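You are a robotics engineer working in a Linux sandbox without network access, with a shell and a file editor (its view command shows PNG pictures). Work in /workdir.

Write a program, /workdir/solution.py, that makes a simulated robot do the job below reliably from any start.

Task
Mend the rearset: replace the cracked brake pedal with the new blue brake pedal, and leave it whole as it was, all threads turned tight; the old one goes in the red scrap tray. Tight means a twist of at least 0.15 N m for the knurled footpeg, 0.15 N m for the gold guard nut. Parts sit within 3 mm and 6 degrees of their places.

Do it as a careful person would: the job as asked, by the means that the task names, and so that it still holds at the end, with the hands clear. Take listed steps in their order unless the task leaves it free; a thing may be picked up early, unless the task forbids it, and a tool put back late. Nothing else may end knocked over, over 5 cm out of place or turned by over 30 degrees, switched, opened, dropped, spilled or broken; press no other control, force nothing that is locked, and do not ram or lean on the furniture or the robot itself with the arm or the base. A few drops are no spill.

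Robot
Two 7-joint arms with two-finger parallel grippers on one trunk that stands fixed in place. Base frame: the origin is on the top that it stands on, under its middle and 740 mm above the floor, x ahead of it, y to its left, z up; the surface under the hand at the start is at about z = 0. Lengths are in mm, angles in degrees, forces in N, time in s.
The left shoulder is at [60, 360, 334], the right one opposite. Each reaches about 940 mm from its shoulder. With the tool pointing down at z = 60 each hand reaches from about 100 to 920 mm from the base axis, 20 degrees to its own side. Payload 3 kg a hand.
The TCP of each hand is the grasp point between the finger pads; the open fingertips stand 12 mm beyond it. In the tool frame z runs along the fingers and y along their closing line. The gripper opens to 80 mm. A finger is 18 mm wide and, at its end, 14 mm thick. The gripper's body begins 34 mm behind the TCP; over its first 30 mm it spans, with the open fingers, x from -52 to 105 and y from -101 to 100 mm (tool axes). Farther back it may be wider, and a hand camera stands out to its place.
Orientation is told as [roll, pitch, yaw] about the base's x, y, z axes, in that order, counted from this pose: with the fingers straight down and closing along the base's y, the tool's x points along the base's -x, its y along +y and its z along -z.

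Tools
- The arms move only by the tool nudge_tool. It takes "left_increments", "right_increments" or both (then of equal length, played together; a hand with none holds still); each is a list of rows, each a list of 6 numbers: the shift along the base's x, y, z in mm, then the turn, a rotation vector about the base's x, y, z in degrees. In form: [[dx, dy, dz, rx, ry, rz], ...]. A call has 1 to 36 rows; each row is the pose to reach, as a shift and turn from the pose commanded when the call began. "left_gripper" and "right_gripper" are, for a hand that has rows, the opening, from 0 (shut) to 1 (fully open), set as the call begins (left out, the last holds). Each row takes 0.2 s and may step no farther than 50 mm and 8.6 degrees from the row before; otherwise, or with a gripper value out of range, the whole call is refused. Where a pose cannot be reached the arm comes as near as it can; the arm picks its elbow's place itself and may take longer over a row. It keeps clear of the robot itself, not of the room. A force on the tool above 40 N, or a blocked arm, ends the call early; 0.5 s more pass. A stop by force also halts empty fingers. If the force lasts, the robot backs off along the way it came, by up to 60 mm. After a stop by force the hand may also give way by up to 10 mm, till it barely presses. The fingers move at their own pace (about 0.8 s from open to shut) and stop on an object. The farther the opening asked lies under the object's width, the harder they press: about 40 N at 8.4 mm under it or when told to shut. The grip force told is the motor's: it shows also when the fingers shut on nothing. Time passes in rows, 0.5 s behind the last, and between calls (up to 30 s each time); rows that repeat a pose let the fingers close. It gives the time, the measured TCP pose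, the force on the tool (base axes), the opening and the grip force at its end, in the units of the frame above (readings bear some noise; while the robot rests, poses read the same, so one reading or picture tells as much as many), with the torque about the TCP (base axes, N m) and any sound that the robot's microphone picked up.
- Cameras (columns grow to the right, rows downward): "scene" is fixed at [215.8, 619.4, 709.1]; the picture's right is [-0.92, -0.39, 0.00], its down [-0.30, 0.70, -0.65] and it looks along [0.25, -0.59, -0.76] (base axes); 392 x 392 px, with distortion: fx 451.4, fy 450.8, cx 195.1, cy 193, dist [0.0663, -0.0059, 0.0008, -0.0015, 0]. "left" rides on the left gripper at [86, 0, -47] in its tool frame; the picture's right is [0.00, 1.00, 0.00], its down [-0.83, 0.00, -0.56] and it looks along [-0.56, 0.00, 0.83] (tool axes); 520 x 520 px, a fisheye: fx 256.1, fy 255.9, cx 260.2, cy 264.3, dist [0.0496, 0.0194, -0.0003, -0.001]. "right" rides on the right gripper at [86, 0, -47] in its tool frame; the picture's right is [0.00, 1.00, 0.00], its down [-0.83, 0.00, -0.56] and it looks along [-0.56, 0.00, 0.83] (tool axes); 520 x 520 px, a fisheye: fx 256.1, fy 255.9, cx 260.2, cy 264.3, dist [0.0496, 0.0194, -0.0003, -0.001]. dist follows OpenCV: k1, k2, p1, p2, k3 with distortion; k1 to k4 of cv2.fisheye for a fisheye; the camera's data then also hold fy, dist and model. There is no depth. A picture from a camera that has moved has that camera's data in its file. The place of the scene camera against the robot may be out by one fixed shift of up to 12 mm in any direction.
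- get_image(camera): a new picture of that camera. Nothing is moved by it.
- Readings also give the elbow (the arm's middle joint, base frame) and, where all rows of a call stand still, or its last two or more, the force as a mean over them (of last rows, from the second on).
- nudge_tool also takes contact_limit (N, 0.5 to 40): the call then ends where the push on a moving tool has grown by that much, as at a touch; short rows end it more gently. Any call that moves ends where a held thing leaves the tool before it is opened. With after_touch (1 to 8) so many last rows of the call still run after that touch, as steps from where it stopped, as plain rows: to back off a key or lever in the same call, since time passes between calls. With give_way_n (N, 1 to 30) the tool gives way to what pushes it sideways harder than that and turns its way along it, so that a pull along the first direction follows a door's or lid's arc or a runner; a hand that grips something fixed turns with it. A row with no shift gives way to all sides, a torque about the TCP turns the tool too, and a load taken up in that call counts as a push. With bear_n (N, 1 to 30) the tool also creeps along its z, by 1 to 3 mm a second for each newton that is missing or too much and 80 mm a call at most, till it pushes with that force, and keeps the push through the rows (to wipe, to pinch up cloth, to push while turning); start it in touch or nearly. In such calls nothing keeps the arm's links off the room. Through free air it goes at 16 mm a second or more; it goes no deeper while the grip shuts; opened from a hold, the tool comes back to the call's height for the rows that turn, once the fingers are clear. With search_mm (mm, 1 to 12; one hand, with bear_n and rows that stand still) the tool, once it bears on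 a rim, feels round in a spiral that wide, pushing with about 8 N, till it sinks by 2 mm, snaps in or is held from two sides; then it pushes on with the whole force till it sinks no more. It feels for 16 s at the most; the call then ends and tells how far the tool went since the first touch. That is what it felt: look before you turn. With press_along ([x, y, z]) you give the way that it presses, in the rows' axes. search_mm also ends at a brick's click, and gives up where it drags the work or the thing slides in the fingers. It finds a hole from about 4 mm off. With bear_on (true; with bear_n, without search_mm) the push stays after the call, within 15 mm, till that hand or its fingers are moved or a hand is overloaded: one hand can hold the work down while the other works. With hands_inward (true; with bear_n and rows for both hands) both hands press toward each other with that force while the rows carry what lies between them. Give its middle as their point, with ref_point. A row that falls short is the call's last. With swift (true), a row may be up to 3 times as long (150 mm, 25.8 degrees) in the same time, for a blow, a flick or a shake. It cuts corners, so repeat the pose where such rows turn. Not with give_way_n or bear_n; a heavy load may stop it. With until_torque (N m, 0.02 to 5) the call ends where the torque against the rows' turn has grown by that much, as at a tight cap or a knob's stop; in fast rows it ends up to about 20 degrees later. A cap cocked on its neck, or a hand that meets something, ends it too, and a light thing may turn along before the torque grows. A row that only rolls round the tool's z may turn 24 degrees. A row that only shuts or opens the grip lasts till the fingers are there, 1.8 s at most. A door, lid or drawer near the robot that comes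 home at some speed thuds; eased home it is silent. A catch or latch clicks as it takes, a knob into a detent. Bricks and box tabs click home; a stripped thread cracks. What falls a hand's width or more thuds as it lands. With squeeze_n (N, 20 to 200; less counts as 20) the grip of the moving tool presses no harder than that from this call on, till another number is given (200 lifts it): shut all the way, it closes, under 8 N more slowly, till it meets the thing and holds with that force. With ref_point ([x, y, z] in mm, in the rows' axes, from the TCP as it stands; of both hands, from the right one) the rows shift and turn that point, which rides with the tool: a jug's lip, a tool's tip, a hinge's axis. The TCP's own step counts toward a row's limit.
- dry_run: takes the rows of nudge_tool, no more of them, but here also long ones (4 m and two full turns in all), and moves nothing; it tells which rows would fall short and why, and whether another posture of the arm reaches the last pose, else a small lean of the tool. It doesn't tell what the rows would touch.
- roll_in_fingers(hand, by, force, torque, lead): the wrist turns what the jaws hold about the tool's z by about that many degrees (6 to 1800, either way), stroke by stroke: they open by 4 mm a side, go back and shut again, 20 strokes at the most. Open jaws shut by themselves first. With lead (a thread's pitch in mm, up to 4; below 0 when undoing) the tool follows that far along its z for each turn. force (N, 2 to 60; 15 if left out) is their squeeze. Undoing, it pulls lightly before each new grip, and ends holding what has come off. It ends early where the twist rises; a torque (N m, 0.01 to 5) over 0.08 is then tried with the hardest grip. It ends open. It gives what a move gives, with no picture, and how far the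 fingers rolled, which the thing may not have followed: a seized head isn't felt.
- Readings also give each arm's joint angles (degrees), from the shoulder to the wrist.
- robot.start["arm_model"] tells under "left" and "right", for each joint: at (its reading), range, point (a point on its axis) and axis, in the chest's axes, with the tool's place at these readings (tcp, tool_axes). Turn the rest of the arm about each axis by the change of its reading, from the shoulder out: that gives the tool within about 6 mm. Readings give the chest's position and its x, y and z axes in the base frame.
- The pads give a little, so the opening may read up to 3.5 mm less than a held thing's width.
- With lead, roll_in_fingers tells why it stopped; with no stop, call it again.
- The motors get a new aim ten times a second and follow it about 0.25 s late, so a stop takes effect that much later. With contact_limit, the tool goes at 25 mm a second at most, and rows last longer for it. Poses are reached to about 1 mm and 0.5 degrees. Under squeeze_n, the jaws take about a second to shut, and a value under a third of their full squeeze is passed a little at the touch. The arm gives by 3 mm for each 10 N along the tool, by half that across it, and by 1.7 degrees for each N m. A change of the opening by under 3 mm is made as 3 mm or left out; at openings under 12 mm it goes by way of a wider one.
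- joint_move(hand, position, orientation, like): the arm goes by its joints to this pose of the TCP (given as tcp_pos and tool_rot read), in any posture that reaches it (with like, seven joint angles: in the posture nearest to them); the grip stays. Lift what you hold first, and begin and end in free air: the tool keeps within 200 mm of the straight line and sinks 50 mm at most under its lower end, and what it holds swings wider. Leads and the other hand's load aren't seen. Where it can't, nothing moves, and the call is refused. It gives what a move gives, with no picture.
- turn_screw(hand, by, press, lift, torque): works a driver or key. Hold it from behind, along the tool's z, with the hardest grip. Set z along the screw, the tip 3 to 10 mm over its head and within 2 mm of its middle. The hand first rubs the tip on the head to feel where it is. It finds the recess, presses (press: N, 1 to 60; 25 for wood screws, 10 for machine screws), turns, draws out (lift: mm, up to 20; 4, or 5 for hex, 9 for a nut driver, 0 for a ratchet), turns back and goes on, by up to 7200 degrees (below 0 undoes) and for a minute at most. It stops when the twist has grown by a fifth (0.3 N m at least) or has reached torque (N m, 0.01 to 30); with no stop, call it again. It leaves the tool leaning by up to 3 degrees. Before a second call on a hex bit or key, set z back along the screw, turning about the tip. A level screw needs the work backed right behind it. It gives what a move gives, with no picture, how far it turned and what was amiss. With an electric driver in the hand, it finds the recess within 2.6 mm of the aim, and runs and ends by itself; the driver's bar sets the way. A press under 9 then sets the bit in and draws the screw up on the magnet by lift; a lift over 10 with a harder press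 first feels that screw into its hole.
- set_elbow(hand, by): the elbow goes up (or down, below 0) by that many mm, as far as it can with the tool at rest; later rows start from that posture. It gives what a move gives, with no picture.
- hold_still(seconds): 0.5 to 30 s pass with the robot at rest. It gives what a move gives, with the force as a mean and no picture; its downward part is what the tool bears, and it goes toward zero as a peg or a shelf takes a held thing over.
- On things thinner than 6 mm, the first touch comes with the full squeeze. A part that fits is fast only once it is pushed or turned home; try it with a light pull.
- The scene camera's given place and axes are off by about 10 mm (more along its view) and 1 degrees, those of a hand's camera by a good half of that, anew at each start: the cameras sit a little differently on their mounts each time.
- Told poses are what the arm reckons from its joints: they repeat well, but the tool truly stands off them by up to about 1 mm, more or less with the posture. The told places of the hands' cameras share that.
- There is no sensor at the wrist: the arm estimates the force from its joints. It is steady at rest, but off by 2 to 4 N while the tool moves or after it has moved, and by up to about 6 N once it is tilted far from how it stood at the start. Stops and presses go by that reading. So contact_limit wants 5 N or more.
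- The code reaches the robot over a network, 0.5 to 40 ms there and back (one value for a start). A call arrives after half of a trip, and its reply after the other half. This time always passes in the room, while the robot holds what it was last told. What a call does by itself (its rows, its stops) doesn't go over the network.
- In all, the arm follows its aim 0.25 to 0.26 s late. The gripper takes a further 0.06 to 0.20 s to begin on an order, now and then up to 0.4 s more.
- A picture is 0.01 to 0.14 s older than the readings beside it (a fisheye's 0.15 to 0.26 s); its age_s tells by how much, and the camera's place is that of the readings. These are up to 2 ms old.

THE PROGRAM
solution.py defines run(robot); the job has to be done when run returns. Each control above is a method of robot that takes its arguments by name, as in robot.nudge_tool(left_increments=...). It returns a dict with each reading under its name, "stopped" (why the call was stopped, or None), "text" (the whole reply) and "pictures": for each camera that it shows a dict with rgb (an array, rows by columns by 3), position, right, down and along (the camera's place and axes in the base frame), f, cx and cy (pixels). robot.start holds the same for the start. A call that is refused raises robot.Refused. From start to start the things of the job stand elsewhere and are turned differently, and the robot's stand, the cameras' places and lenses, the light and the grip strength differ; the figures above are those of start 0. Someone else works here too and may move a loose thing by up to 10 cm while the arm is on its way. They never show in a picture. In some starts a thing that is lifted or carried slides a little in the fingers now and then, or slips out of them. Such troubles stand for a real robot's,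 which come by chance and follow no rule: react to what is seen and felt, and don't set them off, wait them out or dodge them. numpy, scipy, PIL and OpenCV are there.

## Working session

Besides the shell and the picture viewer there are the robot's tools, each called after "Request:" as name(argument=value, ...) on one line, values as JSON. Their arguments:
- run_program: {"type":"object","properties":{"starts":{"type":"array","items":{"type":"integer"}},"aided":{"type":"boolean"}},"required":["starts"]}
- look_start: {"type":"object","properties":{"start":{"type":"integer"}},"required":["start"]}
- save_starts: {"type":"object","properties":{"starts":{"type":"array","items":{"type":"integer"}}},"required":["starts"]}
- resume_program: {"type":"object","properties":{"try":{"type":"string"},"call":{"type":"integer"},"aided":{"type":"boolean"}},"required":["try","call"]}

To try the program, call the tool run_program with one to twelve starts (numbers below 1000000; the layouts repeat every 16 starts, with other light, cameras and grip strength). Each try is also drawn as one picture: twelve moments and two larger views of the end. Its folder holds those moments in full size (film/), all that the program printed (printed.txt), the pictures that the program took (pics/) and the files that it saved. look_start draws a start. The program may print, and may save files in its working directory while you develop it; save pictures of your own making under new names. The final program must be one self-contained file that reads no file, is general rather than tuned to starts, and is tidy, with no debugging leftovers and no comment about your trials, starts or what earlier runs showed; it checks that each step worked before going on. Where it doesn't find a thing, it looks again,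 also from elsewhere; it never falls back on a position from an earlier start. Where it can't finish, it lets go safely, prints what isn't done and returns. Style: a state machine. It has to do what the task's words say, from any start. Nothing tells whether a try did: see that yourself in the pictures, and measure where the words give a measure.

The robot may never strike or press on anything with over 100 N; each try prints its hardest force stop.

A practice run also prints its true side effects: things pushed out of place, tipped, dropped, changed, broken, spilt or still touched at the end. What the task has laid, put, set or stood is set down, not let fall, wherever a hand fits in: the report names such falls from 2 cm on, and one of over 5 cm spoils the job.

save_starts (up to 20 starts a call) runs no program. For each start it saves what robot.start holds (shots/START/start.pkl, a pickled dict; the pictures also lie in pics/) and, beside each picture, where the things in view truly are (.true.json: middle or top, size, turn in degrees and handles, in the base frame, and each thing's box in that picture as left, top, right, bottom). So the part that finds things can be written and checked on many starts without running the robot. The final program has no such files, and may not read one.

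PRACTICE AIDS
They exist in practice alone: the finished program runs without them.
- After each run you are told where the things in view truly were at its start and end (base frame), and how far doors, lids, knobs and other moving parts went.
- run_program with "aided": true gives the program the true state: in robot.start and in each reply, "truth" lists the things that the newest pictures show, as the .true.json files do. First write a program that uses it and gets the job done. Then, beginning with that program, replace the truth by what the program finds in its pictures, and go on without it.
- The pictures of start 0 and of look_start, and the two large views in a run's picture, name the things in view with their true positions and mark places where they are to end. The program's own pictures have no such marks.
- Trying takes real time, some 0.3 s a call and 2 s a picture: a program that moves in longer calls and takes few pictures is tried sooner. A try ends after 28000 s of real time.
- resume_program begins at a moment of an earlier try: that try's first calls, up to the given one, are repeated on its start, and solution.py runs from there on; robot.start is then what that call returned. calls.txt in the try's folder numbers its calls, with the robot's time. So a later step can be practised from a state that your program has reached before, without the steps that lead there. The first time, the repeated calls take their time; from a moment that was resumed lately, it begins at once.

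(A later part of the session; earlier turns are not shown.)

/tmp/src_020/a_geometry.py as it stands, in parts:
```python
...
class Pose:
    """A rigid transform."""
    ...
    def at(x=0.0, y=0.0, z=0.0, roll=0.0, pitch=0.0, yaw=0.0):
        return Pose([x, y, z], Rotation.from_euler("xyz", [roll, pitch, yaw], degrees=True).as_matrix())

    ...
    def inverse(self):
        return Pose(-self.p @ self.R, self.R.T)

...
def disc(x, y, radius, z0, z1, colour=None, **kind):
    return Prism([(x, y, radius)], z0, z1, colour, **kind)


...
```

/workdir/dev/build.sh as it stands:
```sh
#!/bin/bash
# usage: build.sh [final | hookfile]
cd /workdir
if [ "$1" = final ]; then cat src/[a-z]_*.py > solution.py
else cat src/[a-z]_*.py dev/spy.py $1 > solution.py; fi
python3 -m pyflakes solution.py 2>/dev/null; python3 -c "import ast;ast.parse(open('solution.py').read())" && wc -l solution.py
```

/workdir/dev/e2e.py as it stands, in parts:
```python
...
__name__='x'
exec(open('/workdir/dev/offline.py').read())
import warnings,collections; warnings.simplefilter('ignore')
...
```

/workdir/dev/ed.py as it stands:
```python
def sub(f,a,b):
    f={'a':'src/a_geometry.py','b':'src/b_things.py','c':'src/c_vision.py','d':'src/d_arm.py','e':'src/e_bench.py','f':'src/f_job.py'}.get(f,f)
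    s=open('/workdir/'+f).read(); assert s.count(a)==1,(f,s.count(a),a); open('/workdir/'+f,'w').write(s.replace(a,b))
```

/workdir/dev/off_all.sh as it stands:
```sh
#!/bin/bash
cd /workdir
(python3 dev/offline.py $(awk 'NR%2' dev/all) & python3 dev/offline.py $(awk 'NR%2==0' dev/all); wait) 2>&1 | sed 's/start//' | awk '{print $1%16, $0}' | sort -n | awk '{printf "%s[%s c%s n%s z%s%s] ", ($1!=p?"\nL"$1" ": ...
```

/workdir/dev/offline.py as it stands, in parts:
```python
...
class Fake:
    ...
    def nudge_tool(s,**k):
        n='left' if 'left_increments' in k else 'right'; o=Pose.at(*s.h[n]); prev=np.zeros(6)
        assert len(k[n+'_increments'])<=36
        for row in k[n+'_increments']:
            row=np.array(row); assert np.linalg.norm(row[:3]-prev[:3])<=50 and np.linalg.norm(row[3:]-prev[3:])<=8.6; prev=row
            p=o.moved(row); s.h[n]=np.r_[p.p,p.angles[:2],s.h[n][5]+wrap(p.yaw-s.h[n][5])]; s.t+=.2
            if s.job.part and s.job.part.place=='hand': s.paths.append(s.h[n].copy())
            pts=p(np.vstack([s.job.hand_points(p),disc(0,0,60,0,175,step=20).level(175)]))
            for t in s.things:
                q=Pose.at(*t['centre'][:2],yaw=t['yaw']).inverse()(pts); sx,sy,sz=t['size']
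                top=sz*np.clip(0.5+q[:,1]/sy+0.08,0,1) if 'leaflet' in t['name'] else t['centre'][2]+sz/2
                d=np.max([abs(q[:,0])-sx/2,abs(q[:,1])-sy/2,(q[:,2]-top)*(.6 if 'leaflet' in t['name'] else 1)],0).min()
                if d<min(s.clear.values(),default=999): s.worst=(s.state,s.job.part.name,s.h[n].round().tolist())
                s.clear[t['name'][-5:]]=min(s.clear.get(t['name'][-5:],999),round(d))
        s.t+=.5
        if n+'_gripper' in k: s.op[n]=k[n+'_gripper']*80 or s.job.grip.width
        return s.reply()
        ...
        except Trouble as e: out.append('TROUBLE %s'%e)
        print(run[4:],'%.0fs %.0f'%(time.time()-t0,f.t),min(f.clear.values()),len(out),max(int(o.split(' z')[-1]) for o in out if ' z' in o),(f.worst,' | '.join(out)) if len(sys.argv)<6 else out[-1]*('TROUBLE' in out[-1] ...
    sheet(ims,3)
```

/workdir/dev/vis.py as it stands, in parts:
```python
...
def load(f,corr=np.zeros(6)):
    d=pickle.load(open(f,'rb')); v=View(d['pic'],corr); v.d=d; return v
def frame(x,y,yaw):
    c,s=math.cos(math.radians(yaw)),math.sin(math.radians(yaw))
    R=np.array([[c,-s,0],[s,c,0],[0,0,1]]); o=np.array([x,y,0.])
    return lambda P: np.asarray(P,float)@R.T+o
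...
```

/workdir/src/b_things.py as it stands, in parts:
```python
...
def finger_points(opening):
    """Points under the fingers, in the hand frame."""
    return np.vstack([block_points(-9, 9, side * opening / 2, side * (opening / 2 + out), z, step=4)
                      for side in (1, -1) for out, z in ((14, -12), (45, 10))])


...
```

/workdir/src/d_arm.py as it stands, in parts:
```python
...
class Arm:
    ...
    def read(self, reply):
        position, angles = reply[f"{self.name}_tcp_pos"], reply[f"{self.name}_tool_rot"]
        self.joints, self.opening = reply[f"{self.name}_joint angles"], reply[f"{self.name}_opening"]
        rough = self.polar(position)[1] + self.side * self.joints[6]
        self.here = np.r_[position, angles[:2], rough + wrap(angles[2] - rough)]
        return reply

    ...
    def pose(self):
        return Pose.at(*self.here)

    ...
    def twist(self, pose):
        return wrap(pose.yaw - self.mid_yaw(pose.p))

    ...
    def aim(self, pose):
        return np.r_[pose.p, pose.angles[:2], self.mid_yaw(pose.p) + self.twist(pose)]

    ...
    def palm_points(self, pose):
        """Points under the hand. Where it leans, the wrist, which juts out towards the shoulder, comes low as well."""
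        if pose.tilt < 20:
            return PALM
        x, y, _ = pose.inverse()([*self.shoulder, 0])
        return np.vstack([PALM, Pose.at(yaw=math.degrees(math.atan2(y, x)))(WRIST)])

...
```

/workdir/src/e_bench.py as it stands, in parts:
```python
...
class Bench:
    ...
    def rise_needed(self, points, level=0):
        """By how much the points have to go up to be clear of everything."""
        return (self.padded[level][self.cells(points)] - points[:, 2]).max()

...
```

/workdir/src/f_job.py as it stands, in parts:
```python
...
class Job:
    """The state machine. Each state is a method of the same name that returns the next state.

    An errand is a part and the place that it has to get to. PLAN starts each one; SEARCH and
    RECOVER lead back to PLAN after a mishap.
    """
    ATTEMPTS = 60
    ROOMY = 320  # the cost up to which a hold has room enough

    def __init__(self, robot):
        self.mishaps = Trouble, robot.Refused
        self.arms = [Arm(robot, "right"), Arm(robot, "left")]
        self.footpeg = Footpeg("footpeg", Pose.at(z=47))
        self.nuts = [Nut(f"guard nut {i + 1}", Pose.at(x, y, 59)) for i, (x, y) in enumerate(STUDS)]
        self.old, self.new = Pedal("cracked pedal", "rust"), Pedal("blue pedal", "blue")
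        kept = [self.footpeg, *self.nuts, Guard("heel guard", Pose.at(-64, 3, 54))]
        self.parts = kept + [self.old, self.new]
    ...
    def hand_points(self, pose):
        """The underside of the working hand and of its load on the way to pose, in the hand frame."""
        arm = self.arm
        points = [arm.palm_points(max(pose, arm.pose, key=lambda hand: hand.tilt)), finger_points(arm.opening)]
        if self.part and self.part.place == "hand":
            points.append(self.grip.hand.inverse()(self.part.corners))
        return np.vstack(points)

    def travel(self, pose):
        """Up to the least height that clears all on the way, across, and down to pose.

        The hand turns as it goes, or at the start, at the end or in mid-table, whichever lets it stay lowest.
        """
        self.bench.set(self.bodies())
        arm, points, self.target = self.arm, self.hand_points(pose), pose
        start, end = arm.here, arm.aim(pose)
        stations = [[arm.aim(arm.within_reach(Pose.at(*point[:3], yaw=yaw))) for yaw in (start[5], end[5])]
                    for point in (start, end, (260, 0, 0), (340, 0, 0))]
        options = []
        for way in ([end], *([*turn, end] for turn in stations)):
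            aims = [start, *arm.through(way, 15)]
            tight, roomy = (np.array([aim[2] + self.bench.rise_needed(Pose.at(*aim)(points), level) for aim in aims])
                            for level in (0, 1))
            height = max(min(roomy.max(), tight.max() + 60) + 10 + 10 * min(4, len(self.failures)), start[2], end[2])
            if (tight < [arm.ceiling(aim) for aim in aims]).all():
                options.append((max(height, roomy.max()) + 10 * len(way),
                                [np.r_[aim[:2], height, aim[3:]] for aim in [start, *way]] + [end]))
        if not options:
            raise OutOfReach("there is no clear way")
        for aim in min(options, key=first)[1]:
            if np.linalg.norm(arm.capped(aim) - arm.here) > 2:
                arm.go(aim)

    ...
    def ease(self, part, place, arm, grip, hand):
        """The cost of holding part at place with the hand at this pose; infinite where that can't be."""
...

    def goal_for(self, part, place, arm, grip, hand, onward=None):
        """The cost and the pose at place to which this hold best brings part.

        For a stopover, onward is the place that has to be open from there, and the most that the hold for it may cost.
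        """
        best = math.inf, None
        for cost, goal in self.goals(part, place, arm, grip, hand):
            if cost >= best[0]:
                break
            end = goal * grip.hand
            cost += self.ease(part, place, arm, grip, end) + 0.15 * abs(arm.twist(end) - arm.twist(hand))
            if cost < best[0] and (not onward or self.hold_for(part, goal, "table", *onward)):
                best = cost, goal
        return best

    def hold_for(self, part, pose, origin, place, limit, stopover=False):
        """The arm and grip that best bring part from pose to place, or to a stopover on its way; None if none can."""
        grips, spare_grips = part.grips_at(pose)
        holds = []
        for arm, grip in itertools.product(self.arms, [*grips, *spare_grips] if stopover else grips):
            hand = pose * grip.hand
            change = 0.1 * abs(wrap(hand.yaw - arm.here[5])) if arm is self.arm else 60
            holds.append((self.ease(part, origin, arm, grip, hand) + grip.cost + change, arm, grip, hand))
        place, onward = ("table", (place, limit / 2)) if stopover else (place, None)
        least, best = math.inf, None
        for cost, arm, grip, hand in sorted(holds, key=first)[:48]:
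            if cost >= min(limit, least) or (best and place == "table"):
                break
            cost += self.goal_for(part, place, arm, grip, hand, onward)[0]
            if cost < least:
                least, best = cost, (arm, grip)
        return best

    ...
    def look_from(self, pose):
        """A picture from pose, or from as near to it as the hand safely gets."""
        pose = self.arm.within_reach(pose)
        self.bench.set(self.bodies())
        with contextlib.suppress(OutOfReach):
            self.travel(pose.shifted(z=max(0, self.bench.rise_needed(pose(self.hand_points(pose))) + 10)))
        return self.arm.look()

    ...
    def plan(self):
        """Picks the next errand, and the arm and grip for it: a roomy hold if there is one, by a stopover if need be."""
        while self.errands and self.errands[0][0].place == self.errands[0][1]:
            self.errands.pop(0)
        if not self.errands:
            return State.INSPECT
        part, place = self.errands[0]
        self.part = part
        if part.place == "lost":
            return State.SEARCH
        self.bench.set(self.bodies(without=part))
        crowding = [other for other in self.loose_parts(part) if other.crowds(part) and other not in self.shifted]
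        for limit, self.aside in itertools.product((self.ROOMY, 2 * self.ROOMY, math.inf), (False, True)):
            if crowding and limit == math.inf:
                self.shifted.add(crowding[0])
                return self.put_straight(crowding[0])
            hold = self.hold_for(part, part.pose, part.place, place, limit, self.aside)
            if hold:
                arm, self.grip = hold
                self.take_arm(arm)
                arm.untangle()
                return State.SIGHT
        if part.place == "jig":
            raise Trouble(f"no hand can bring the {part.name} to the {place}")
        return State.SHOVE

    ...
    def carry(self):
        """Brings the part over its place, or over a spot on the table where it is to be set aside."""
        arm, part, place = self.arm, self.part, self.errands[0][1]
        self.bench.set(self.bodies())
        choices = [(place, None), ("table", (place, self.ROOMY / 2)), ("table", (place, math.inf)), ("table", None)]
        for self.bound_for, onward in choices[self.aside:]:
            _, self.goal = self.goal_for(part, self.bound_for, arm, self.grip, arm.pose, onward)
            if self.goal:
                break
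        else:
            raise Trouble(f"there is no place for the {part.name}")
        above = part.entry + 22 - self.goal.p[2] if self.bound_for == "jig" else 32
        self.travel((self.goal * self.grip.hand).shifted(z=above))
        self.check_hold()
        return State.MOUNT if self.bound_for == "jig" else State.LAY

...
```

View /tmp/m.png

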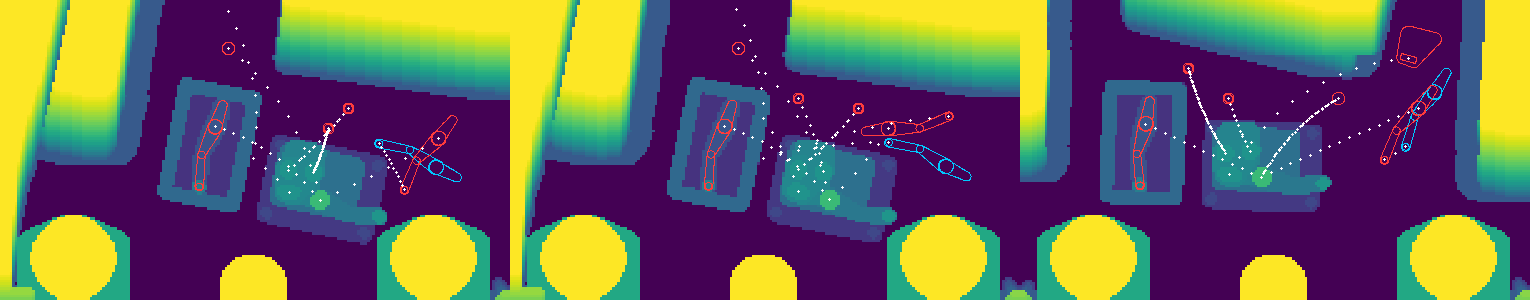

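```bash
cd /workdir; cp -r src /tmp/src_021b; python3 - <<'E'
exec(open('dev/ed.py').read())
sub('f','''    ROOMY = 320  # the cost up to which a hold has room enough
''','''    LIMITS = 320, 640, math.inf  # the costs up to which a hold is roomy, tight, or a last resort
''')
sub('f','''        """The underside of the working hand and of its load on the way to pose, in the hand frame."""
        arm = self.arm
        points = [arm.palm_points(max(pose, arm.pose, key=lambda hand: hand.tilt)), finger_points(arm.opening)]
        if self.part and self.part.place == "hand":
            points.append(self.grip.hand.inverse()(self.part.corners))
        return np.vstack(points)
''','''        """The underside of the working hand at pose, and of its load."""
        points = [self.arm.palm_points(pose), finger_points(self.arm.opening)]
        if self.part and self.part.place == "hand":
            points.append(self.grip.hand.inverse()(self.part.corners))
        return pose(np.vstack(points))
''')
sub('f','''        arm, points, self.target = self.arm, self.hand_points(pose), pose
''','''        arm, self.target = self.arm, pose
''')
sub('f','''            tight, roomy = (np.array([aim[2] + self.bench.rise_needed(Pose.at(*aim)(points), level) for aim in aims])
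                            for level in (0, 1))
''','''            hands = [(aim[2], self.hand_points(Pose.at(*aim))) for aim in aims]
            tight, roomy = (np.array([z + self.bench.rise_needed(points, level) for z, points in hands]) for level in (0, 1))
''')
sub('f','pose(self.hand_points(pose))','self.hand_points(pose)')
sub('f','''    def goal_for(self, part, place, arm, grip, hand, onward=None):
        """The cost and the pose at place to which this hold best brings part.

        For a stopover, onward is the place that has to be open from there, and the most that the hold for it may cost.
        """
''','''    def goal_for(self, part, place, arm, grip, hand, onward=None, limit=math.inf):
        """The cost and the pose at place to which this hold best brings part.

        For a stopover, onward is the place that has to be open from there, by a hold well within the limit.
        """
''')
sub('f','''            cost += self.ease(part, place, arm, grip, end) + 0.15 * abs(arm.twist(end) - arm.twist(hand))
            if cost < best[0] and (not onward or self.hold_for(part, goal, "table", *onward)):
''','''            ease = self.ease(part, place, arm, grip, end)
            cost += ease + 0.15 * abs(arm.twist(end) - arm.twist(hand))
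            if cost < best[0] and (not onward or (ease < limit and self.hold_for(part, goal, "table", onward, limit / 2))):
''')
sub('f','''("table", (place, limit / 2)) if stopover''','''("table", place) if stopover''')
sub('f','''hand, onward)[0]''','''hand, onward, limit)[0]''')
sub('f','itertools.product((self.ROOMY, 2 * self.ROOMY, math.inf), (False, True))','itertools.product(self.LIMITS, (False, True))')
sub('f','''        choices = [(place, None), ("table", (place, self.ROOMY / 2)), ("table", (place, math.inf)), ("table", None)]
        for self.bound_for, onward in choices[self.aside:]:
            _, self.goal = self.goal_for(part, self.bound_for, arm, self.grip, arm.pose, onward)
''','''        choices = [(place,), *(("table", place, limit) for limit in self.LIMITS), ("table",)]
        for self.bound_for, *onward in choices[self.aside:]:
            _, self.goal = self.goal_for(part, self.bound_for, arm, self.grip, arm.pose, *onward)
''')
sub('dev/offline.py','pts=p(np.vstack([s.job.hand_points(p),disc(0,0,60,0,175,step=20).level(175)]))','pts=np.vstack([s.job.hand_points(p),p(disc(0,0,60,0,175,step=20).level(175))])')
E
python3 dev/offline.py 019_start41 017_start9 | grep -o 'start[0-9]* [0-9]*s\|.:bll[^|]*'; (python3 dev/e2e.py 1 0 019_start41 017_start9 019_start41 017_start9 019_start41 017_start9 & python3 dev/e2e.py 2 100 019_start41 017_start9 019_start41 017_start9 019_start41 017_start9; wait)
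```

```text
start41 21s
L:bll>ta r653/676 tw-115/-27 z68 
L:bll>ji r768/507 tw-101/12 z96 
start9 21s
L:bll>ta r653/784 tw-115/99 z110 
L:bll>ji r663/506 tw29/12 z96 
L9 OK 21s 11 
L9 OK 21s 12 
L9 OK 19s 11 
L9 OK 32s 11 
L9 OK 21s 11 
L9 OK 24s 12 
L9 OK 21s 11 
L9 OK 19s 11 
L9 OK 21s 11 
L9 OK 18s 11 
6 of 6
L9 OK 32s 11 
L9 OK 26s 11 
6 of 6
```

```bash
cd /workdir; ls runs/019_start41 runs/019_start41/film | head -40; grep -n "blue pedal" runs/019_start41/log.txt | grep " = " | cut -c1-260
```

```text
runs/019_start41:
calls.txt
film
film.png
log.txt
meta.pkl
pics
printed.txt
solution.py

runs/019_start41/film:
00_0s.png
01_37s.png
02_73s.png
03_96s.png
04_167s.png
05_253s.png
06_379s.png
07_548s.png
08_760s.png
09_897s.png
10_1061s.png
11_1245s.png
326:   = left blue pedal table pose [242.58, -365.14, 0.0, 0.0, 0.0, 71.09] grip [123.0, -7.7, 36.0, 0.0, 0.0, 90.0] aside goal [322.75, 77.08, 4.0, 0.0, 0.0, 168.07] tray cpu 3.9
331:   = left blue pedal table pose [241.97, -365.53, 0.0, 0.0, 0.0, 70.81] grip [123.0, -7.7, 36.0, 0.0, 0.0, 90.0] aside goal [322.75, 77.08, 4.0, 0.0, 0.0, 168.07] tray cpu 0.2
340:   = left blue pedal table pose [241.97, -365.53, 0.0, 0.0, 0.0, 70.81] grip [123.0, -7.7, 36.6, 0.0, 0.3, 89.99] aside goal [322.75, 77.08, 4.0, 0.0, 0.0, 168.07] tray cpu 0.0
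351:   = left blue pedal hand pose [241.97, -365.53, 0.0, 0.0, 0.0, 70.81] grip [123.0, -7.7, 36.6, 0.0, 0.3, 89.99] aside goal [320.0, -230.0, 0.0, 0.0, 0.0, -90.0] table cpu 0.3
365:   = left blue pedal table pose [320.7, -230.93, 0.0, 0.0, 0.0, -89.59] grip [123.0, -7.7, 36.6, 0.0, 0.3, 89.99] aside goal [320.0, -230.0, 0.0, 0.0, 0.0, -90.0] table cpu 0.2
372:   = left blue pedal table pose [320.7, -230.93, 0.0, 0.0, 0.0, -89.59] grip [0.0, 0.0, 14.0, 0.0, 0.0, -8.0]  goal [320.0, -230.0, 0.0, 0.0, 0.0, -90.0] table cpu 1.9
378:   = left blue pedal table pose [320.84, -230.6, 0.0, 0.0, 0.0, -89.87] grip [0.0, 0.0, 14.0, 0.0, 0.0, -8.0]  goal [320.0, -230.0, 0.0, 0.0, 0.0, -90.0] table cpu 0.2
387:   = left blue pedal table pose [320.84, -230.6, 0.0, 0.0, 0.0, -89.87] grip [0.0, 0.0, 14.1, 0.3, -0.1, -8.43]  goal [320.0, -230.0, 0.0, 0.0, 0.0, -90.0] table cpu 0.0
396:   = left blue pedal hand pose [320.84, -230.6, 0.0, 0.0, 0.0, -89.87] grip [0.0, 0.0, 14.1, 0.3, -0.1, -8.43]  goal [176.61, -133.24, 31.0, 0.0, 0.0, -101.9] jig cpu 0.0
```

View /workdir/runs/019_start41/film.png

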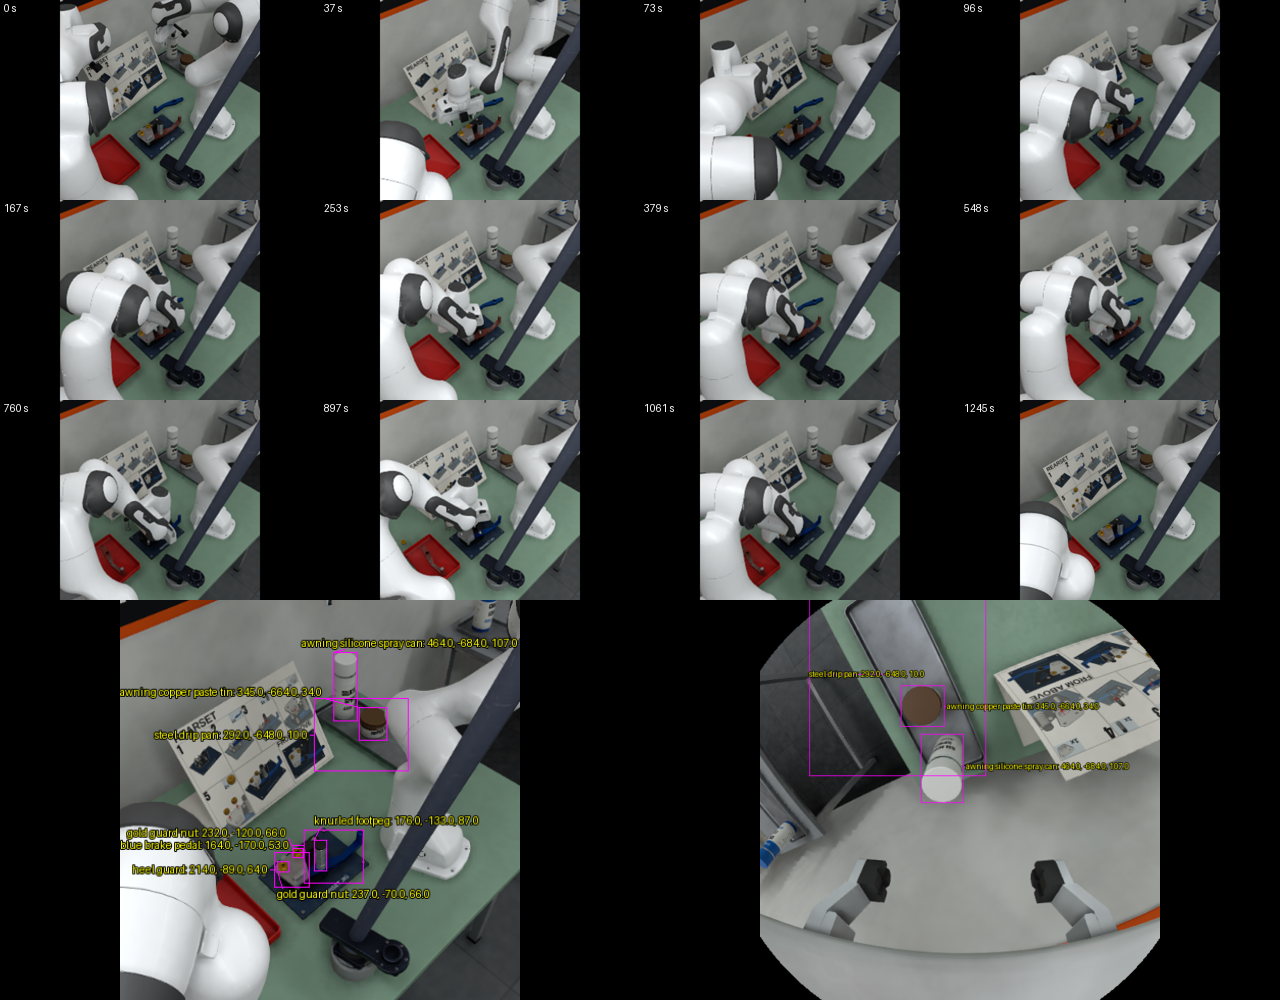

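```bash
cd /workdir; time dev/off_all.sh; cat dev/lib.py | head -30; cat dev/all16
```

```text
 L0 [3s c22 n10 z142] [3s c10 n10 z139]  L1 [3s c7 n11 z139] [3s c7 n11 z139] [3s c7 n11 z139]  L2 [3s c19 n10 z139] [3s c19 n10 z139] [3s c19 n10 z139]  L3 [4s c17 n10 z139] [4s c17 n10 z139]  L4 [3s c9 n10 z142] [3s c9 n10 z142]  L5 [4s c16 n11 z279] [3s c16 n11 z256] [4s c16 n11 z256]  L6 [3s c21 n10 z142] [3s c15 n10 z142]  L7 [3s c6 n10 z189] [3s c6 n10 z189]  L8 [3s c17 n10 z139] [3s c17 n10 z139]  L9 [21s c7 n11 z256] [21s c3 n11 z142]  L10 [4s c4 n11 z142]  L11 [3s c14 n10 z216]  L12 [4s c18 n11 z139] [4s c18 n11 z139]  L13 [3s c10 n10 z202] [3s c10 n10 z202]  L14 [3s c-1 n10 z142] [3s c-1 n10 z142]  L15 [4s c17 n10 z139] 
import pickle,time,glob,os,sys
exec(''.join(open(f).read() for f in sorted(glob.glob('/workdir/src/[a-z]_*.py'))))
np.set_printoptions(suppress=True,linewidth=200)
def load(f,m=None):
    d=pickle.load(open(f,'rb')); v=View(d['pic'],m or Pose.at()); v.d=d; v.rgb=d['pic']['rgb']; return v
def draw(view, prisms, pose, scale=3, box=None, edges=None):
    im = cv2.resize(view.rgb, None, fx=scale, fy=scale, interpolation=cv2.INTER_CUBIC); allp = []
    for pr in prisms:
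        uv = view.project(pose(pr.silhouette(pose.inverse()(view.camera.p))[0])); allp.append(uv)
        for p in (uv + 0.5) * scale - 0.5: cv2.circle(im, tuple(np.round(p).astype(int).tolist()), 0 if scale<3 else 1, (255, 255, 0), -1)
    if edges is not None:
        for p in (edges + 0.5) * scale - 0.5: cv2.circle(im, tuple(np.round(p).astype(int).tolist()), 0, (0, 255, 255), -1)
    if box:
        a = np.vstack(allp); c = np.clip((a.min(0) + a.max(0)) / 2, box / 2, 520 - box / 2); x, y = ((c - box / 2) * scale).astype(int)
        im = im[y:y + int(box * scale), x:x + int(box * scale)]
    return im[::-1, ::-1]
def sheet(ims, cols, f="/tmp/m.png"):
    h = max(i.shape[0] for i in ims); w = max(i.shape[1] for i in ims)
    out = np.zeros((h * ((len(ims) + cols - 1) // cols), w * cols, 3), np.uint8)
    for k, i in enumerate(ims): out[k // cols * h:k // cols * h + i.shape[0], k % cols * w:k % cols * w + i.shape[1]] = i
    cv2.imwrite(f, out[..., ::-1])
def P(p): return '(%s %s)'%(p.p.round(2),p.angles.round(2))
def UP(v): return None if v is None else Pose.at(*v)
def metas(run):
    M=pickle.load(open(f'/workdir/runs/{run}/meta.pkl','rb'))
    fs=sorted((f for f in glob.glob(f'/workdir/runs/{run}/pics/*.png') if not os.path.basename(f).startswith('000')),key=lambda f:int(os.path.basename(f).split('_')[0]))
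    for m,f in zip(M,fs[-len(M):]): m['file']=f
    return M
def mview(run,m,mount=None):
    rgb=cv2.imread(m['file'])[...,::-1].copy()
017_start15
017_start26
017_start4
017_start8
019_start32
019_start33
019_start34
019_start35
019_start37
019_start38
019_start39
019_start41
019_start43
019_start44
019_start45
019_start46
real	1m37.974s
user	2m34.584s
sys	0m0.741s
```

```bash
cd /workdir; sed -i "s/min(f.clear.values()),len(out)/min(f.clear.values()),len(out)/; s/s.worst=(s.state,/s.worst=(t['name'][-12:],t['centre'],t['size'],t['yaw'],s.state,/" dev/offline.py; python3 dev/offline.py 019_start46 017_start26 019_start39 019_start33 | cut -c1-200; cp /tmp/m.png /tmp/m1.png; python3 dev/offline.py 017_start9 | cut -c1-200
```

```text
start46 4s 304 -1 10 142 (('rset leaflet', [552.0, -76.0, 133.0], [420.0, 193.0, 265.0], -90.0, 'GRASP', 'guard nut 1', [380.0, 70.0, 14.0, 0.0, 0.0, 225.0]), 'L:fog>ta r394/592 tw30/98 z131 | R:gu1>t
start26 4s 307 4 11 142 (('rset leaflet', [577.0, -32.0, 133.0], [420.0, 193.0, 265.0], -97.0, 'LAY', 'heel guard', [400.0, 70.0, 19.0, 0.0, 0.0, 165.0]), 'R:fog>ta r460/680 tw30/-99 z142 | R:gu1>ta r
start39 3s 275 6 10 189 (('rset leaflet', [531.0, -67.0, 133.0], [420.0, 193.0, 265.0], -99.0, 'GRASP', 'blue pedal', [328.0, -119.0, 14.0, 0.0, 0.0, 56.0]), 'L:fog>ta r384/716 tw30/95 z189 | R:gu1>ta
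start33 3s 279 7 11 139 (('rset leaflet', [584.0, 71.0, 133.0], [420.0, 193.0, 265.0], -96.0, 'LAY', 'guard nut 2', [400.0, 110.0, 14.0, 0.0, 0.0, 225.0]), 'R:fog>ta r433/394 tw30/24 z131 | R:gu1>ta r
start9 21s 279 3 11 142 (('rset leaflet', [503.0, -305.0, 133.0], [420.0, 193.0, 265.0], -98.0, 'GRASP', 'blue pedal', [320.0, -250.0, 14.0, 0.0, 0.0, -83.0]), 'L:fog>ta r506/522 tw30/36 z142 | L:gu1>
```

View /tmp/m1.png

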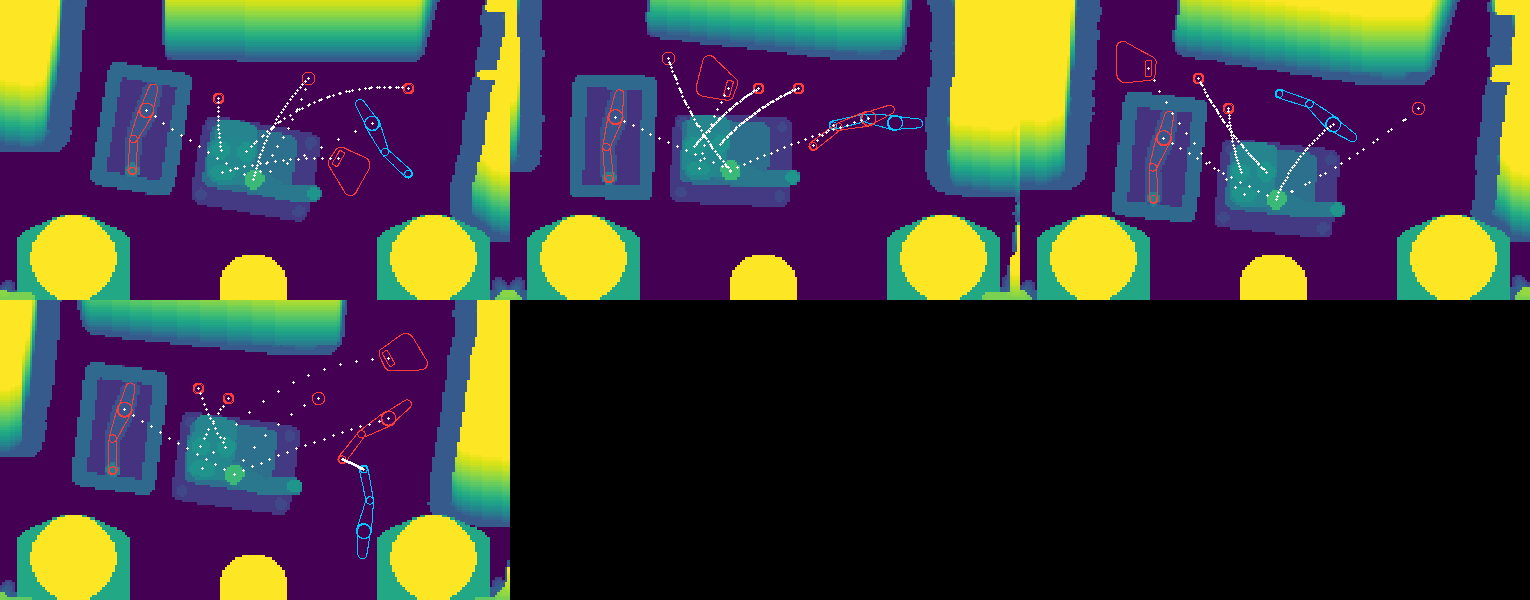

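```bash
cd /workdir; dev/build.sh
```

```text
1538 solution.py
```

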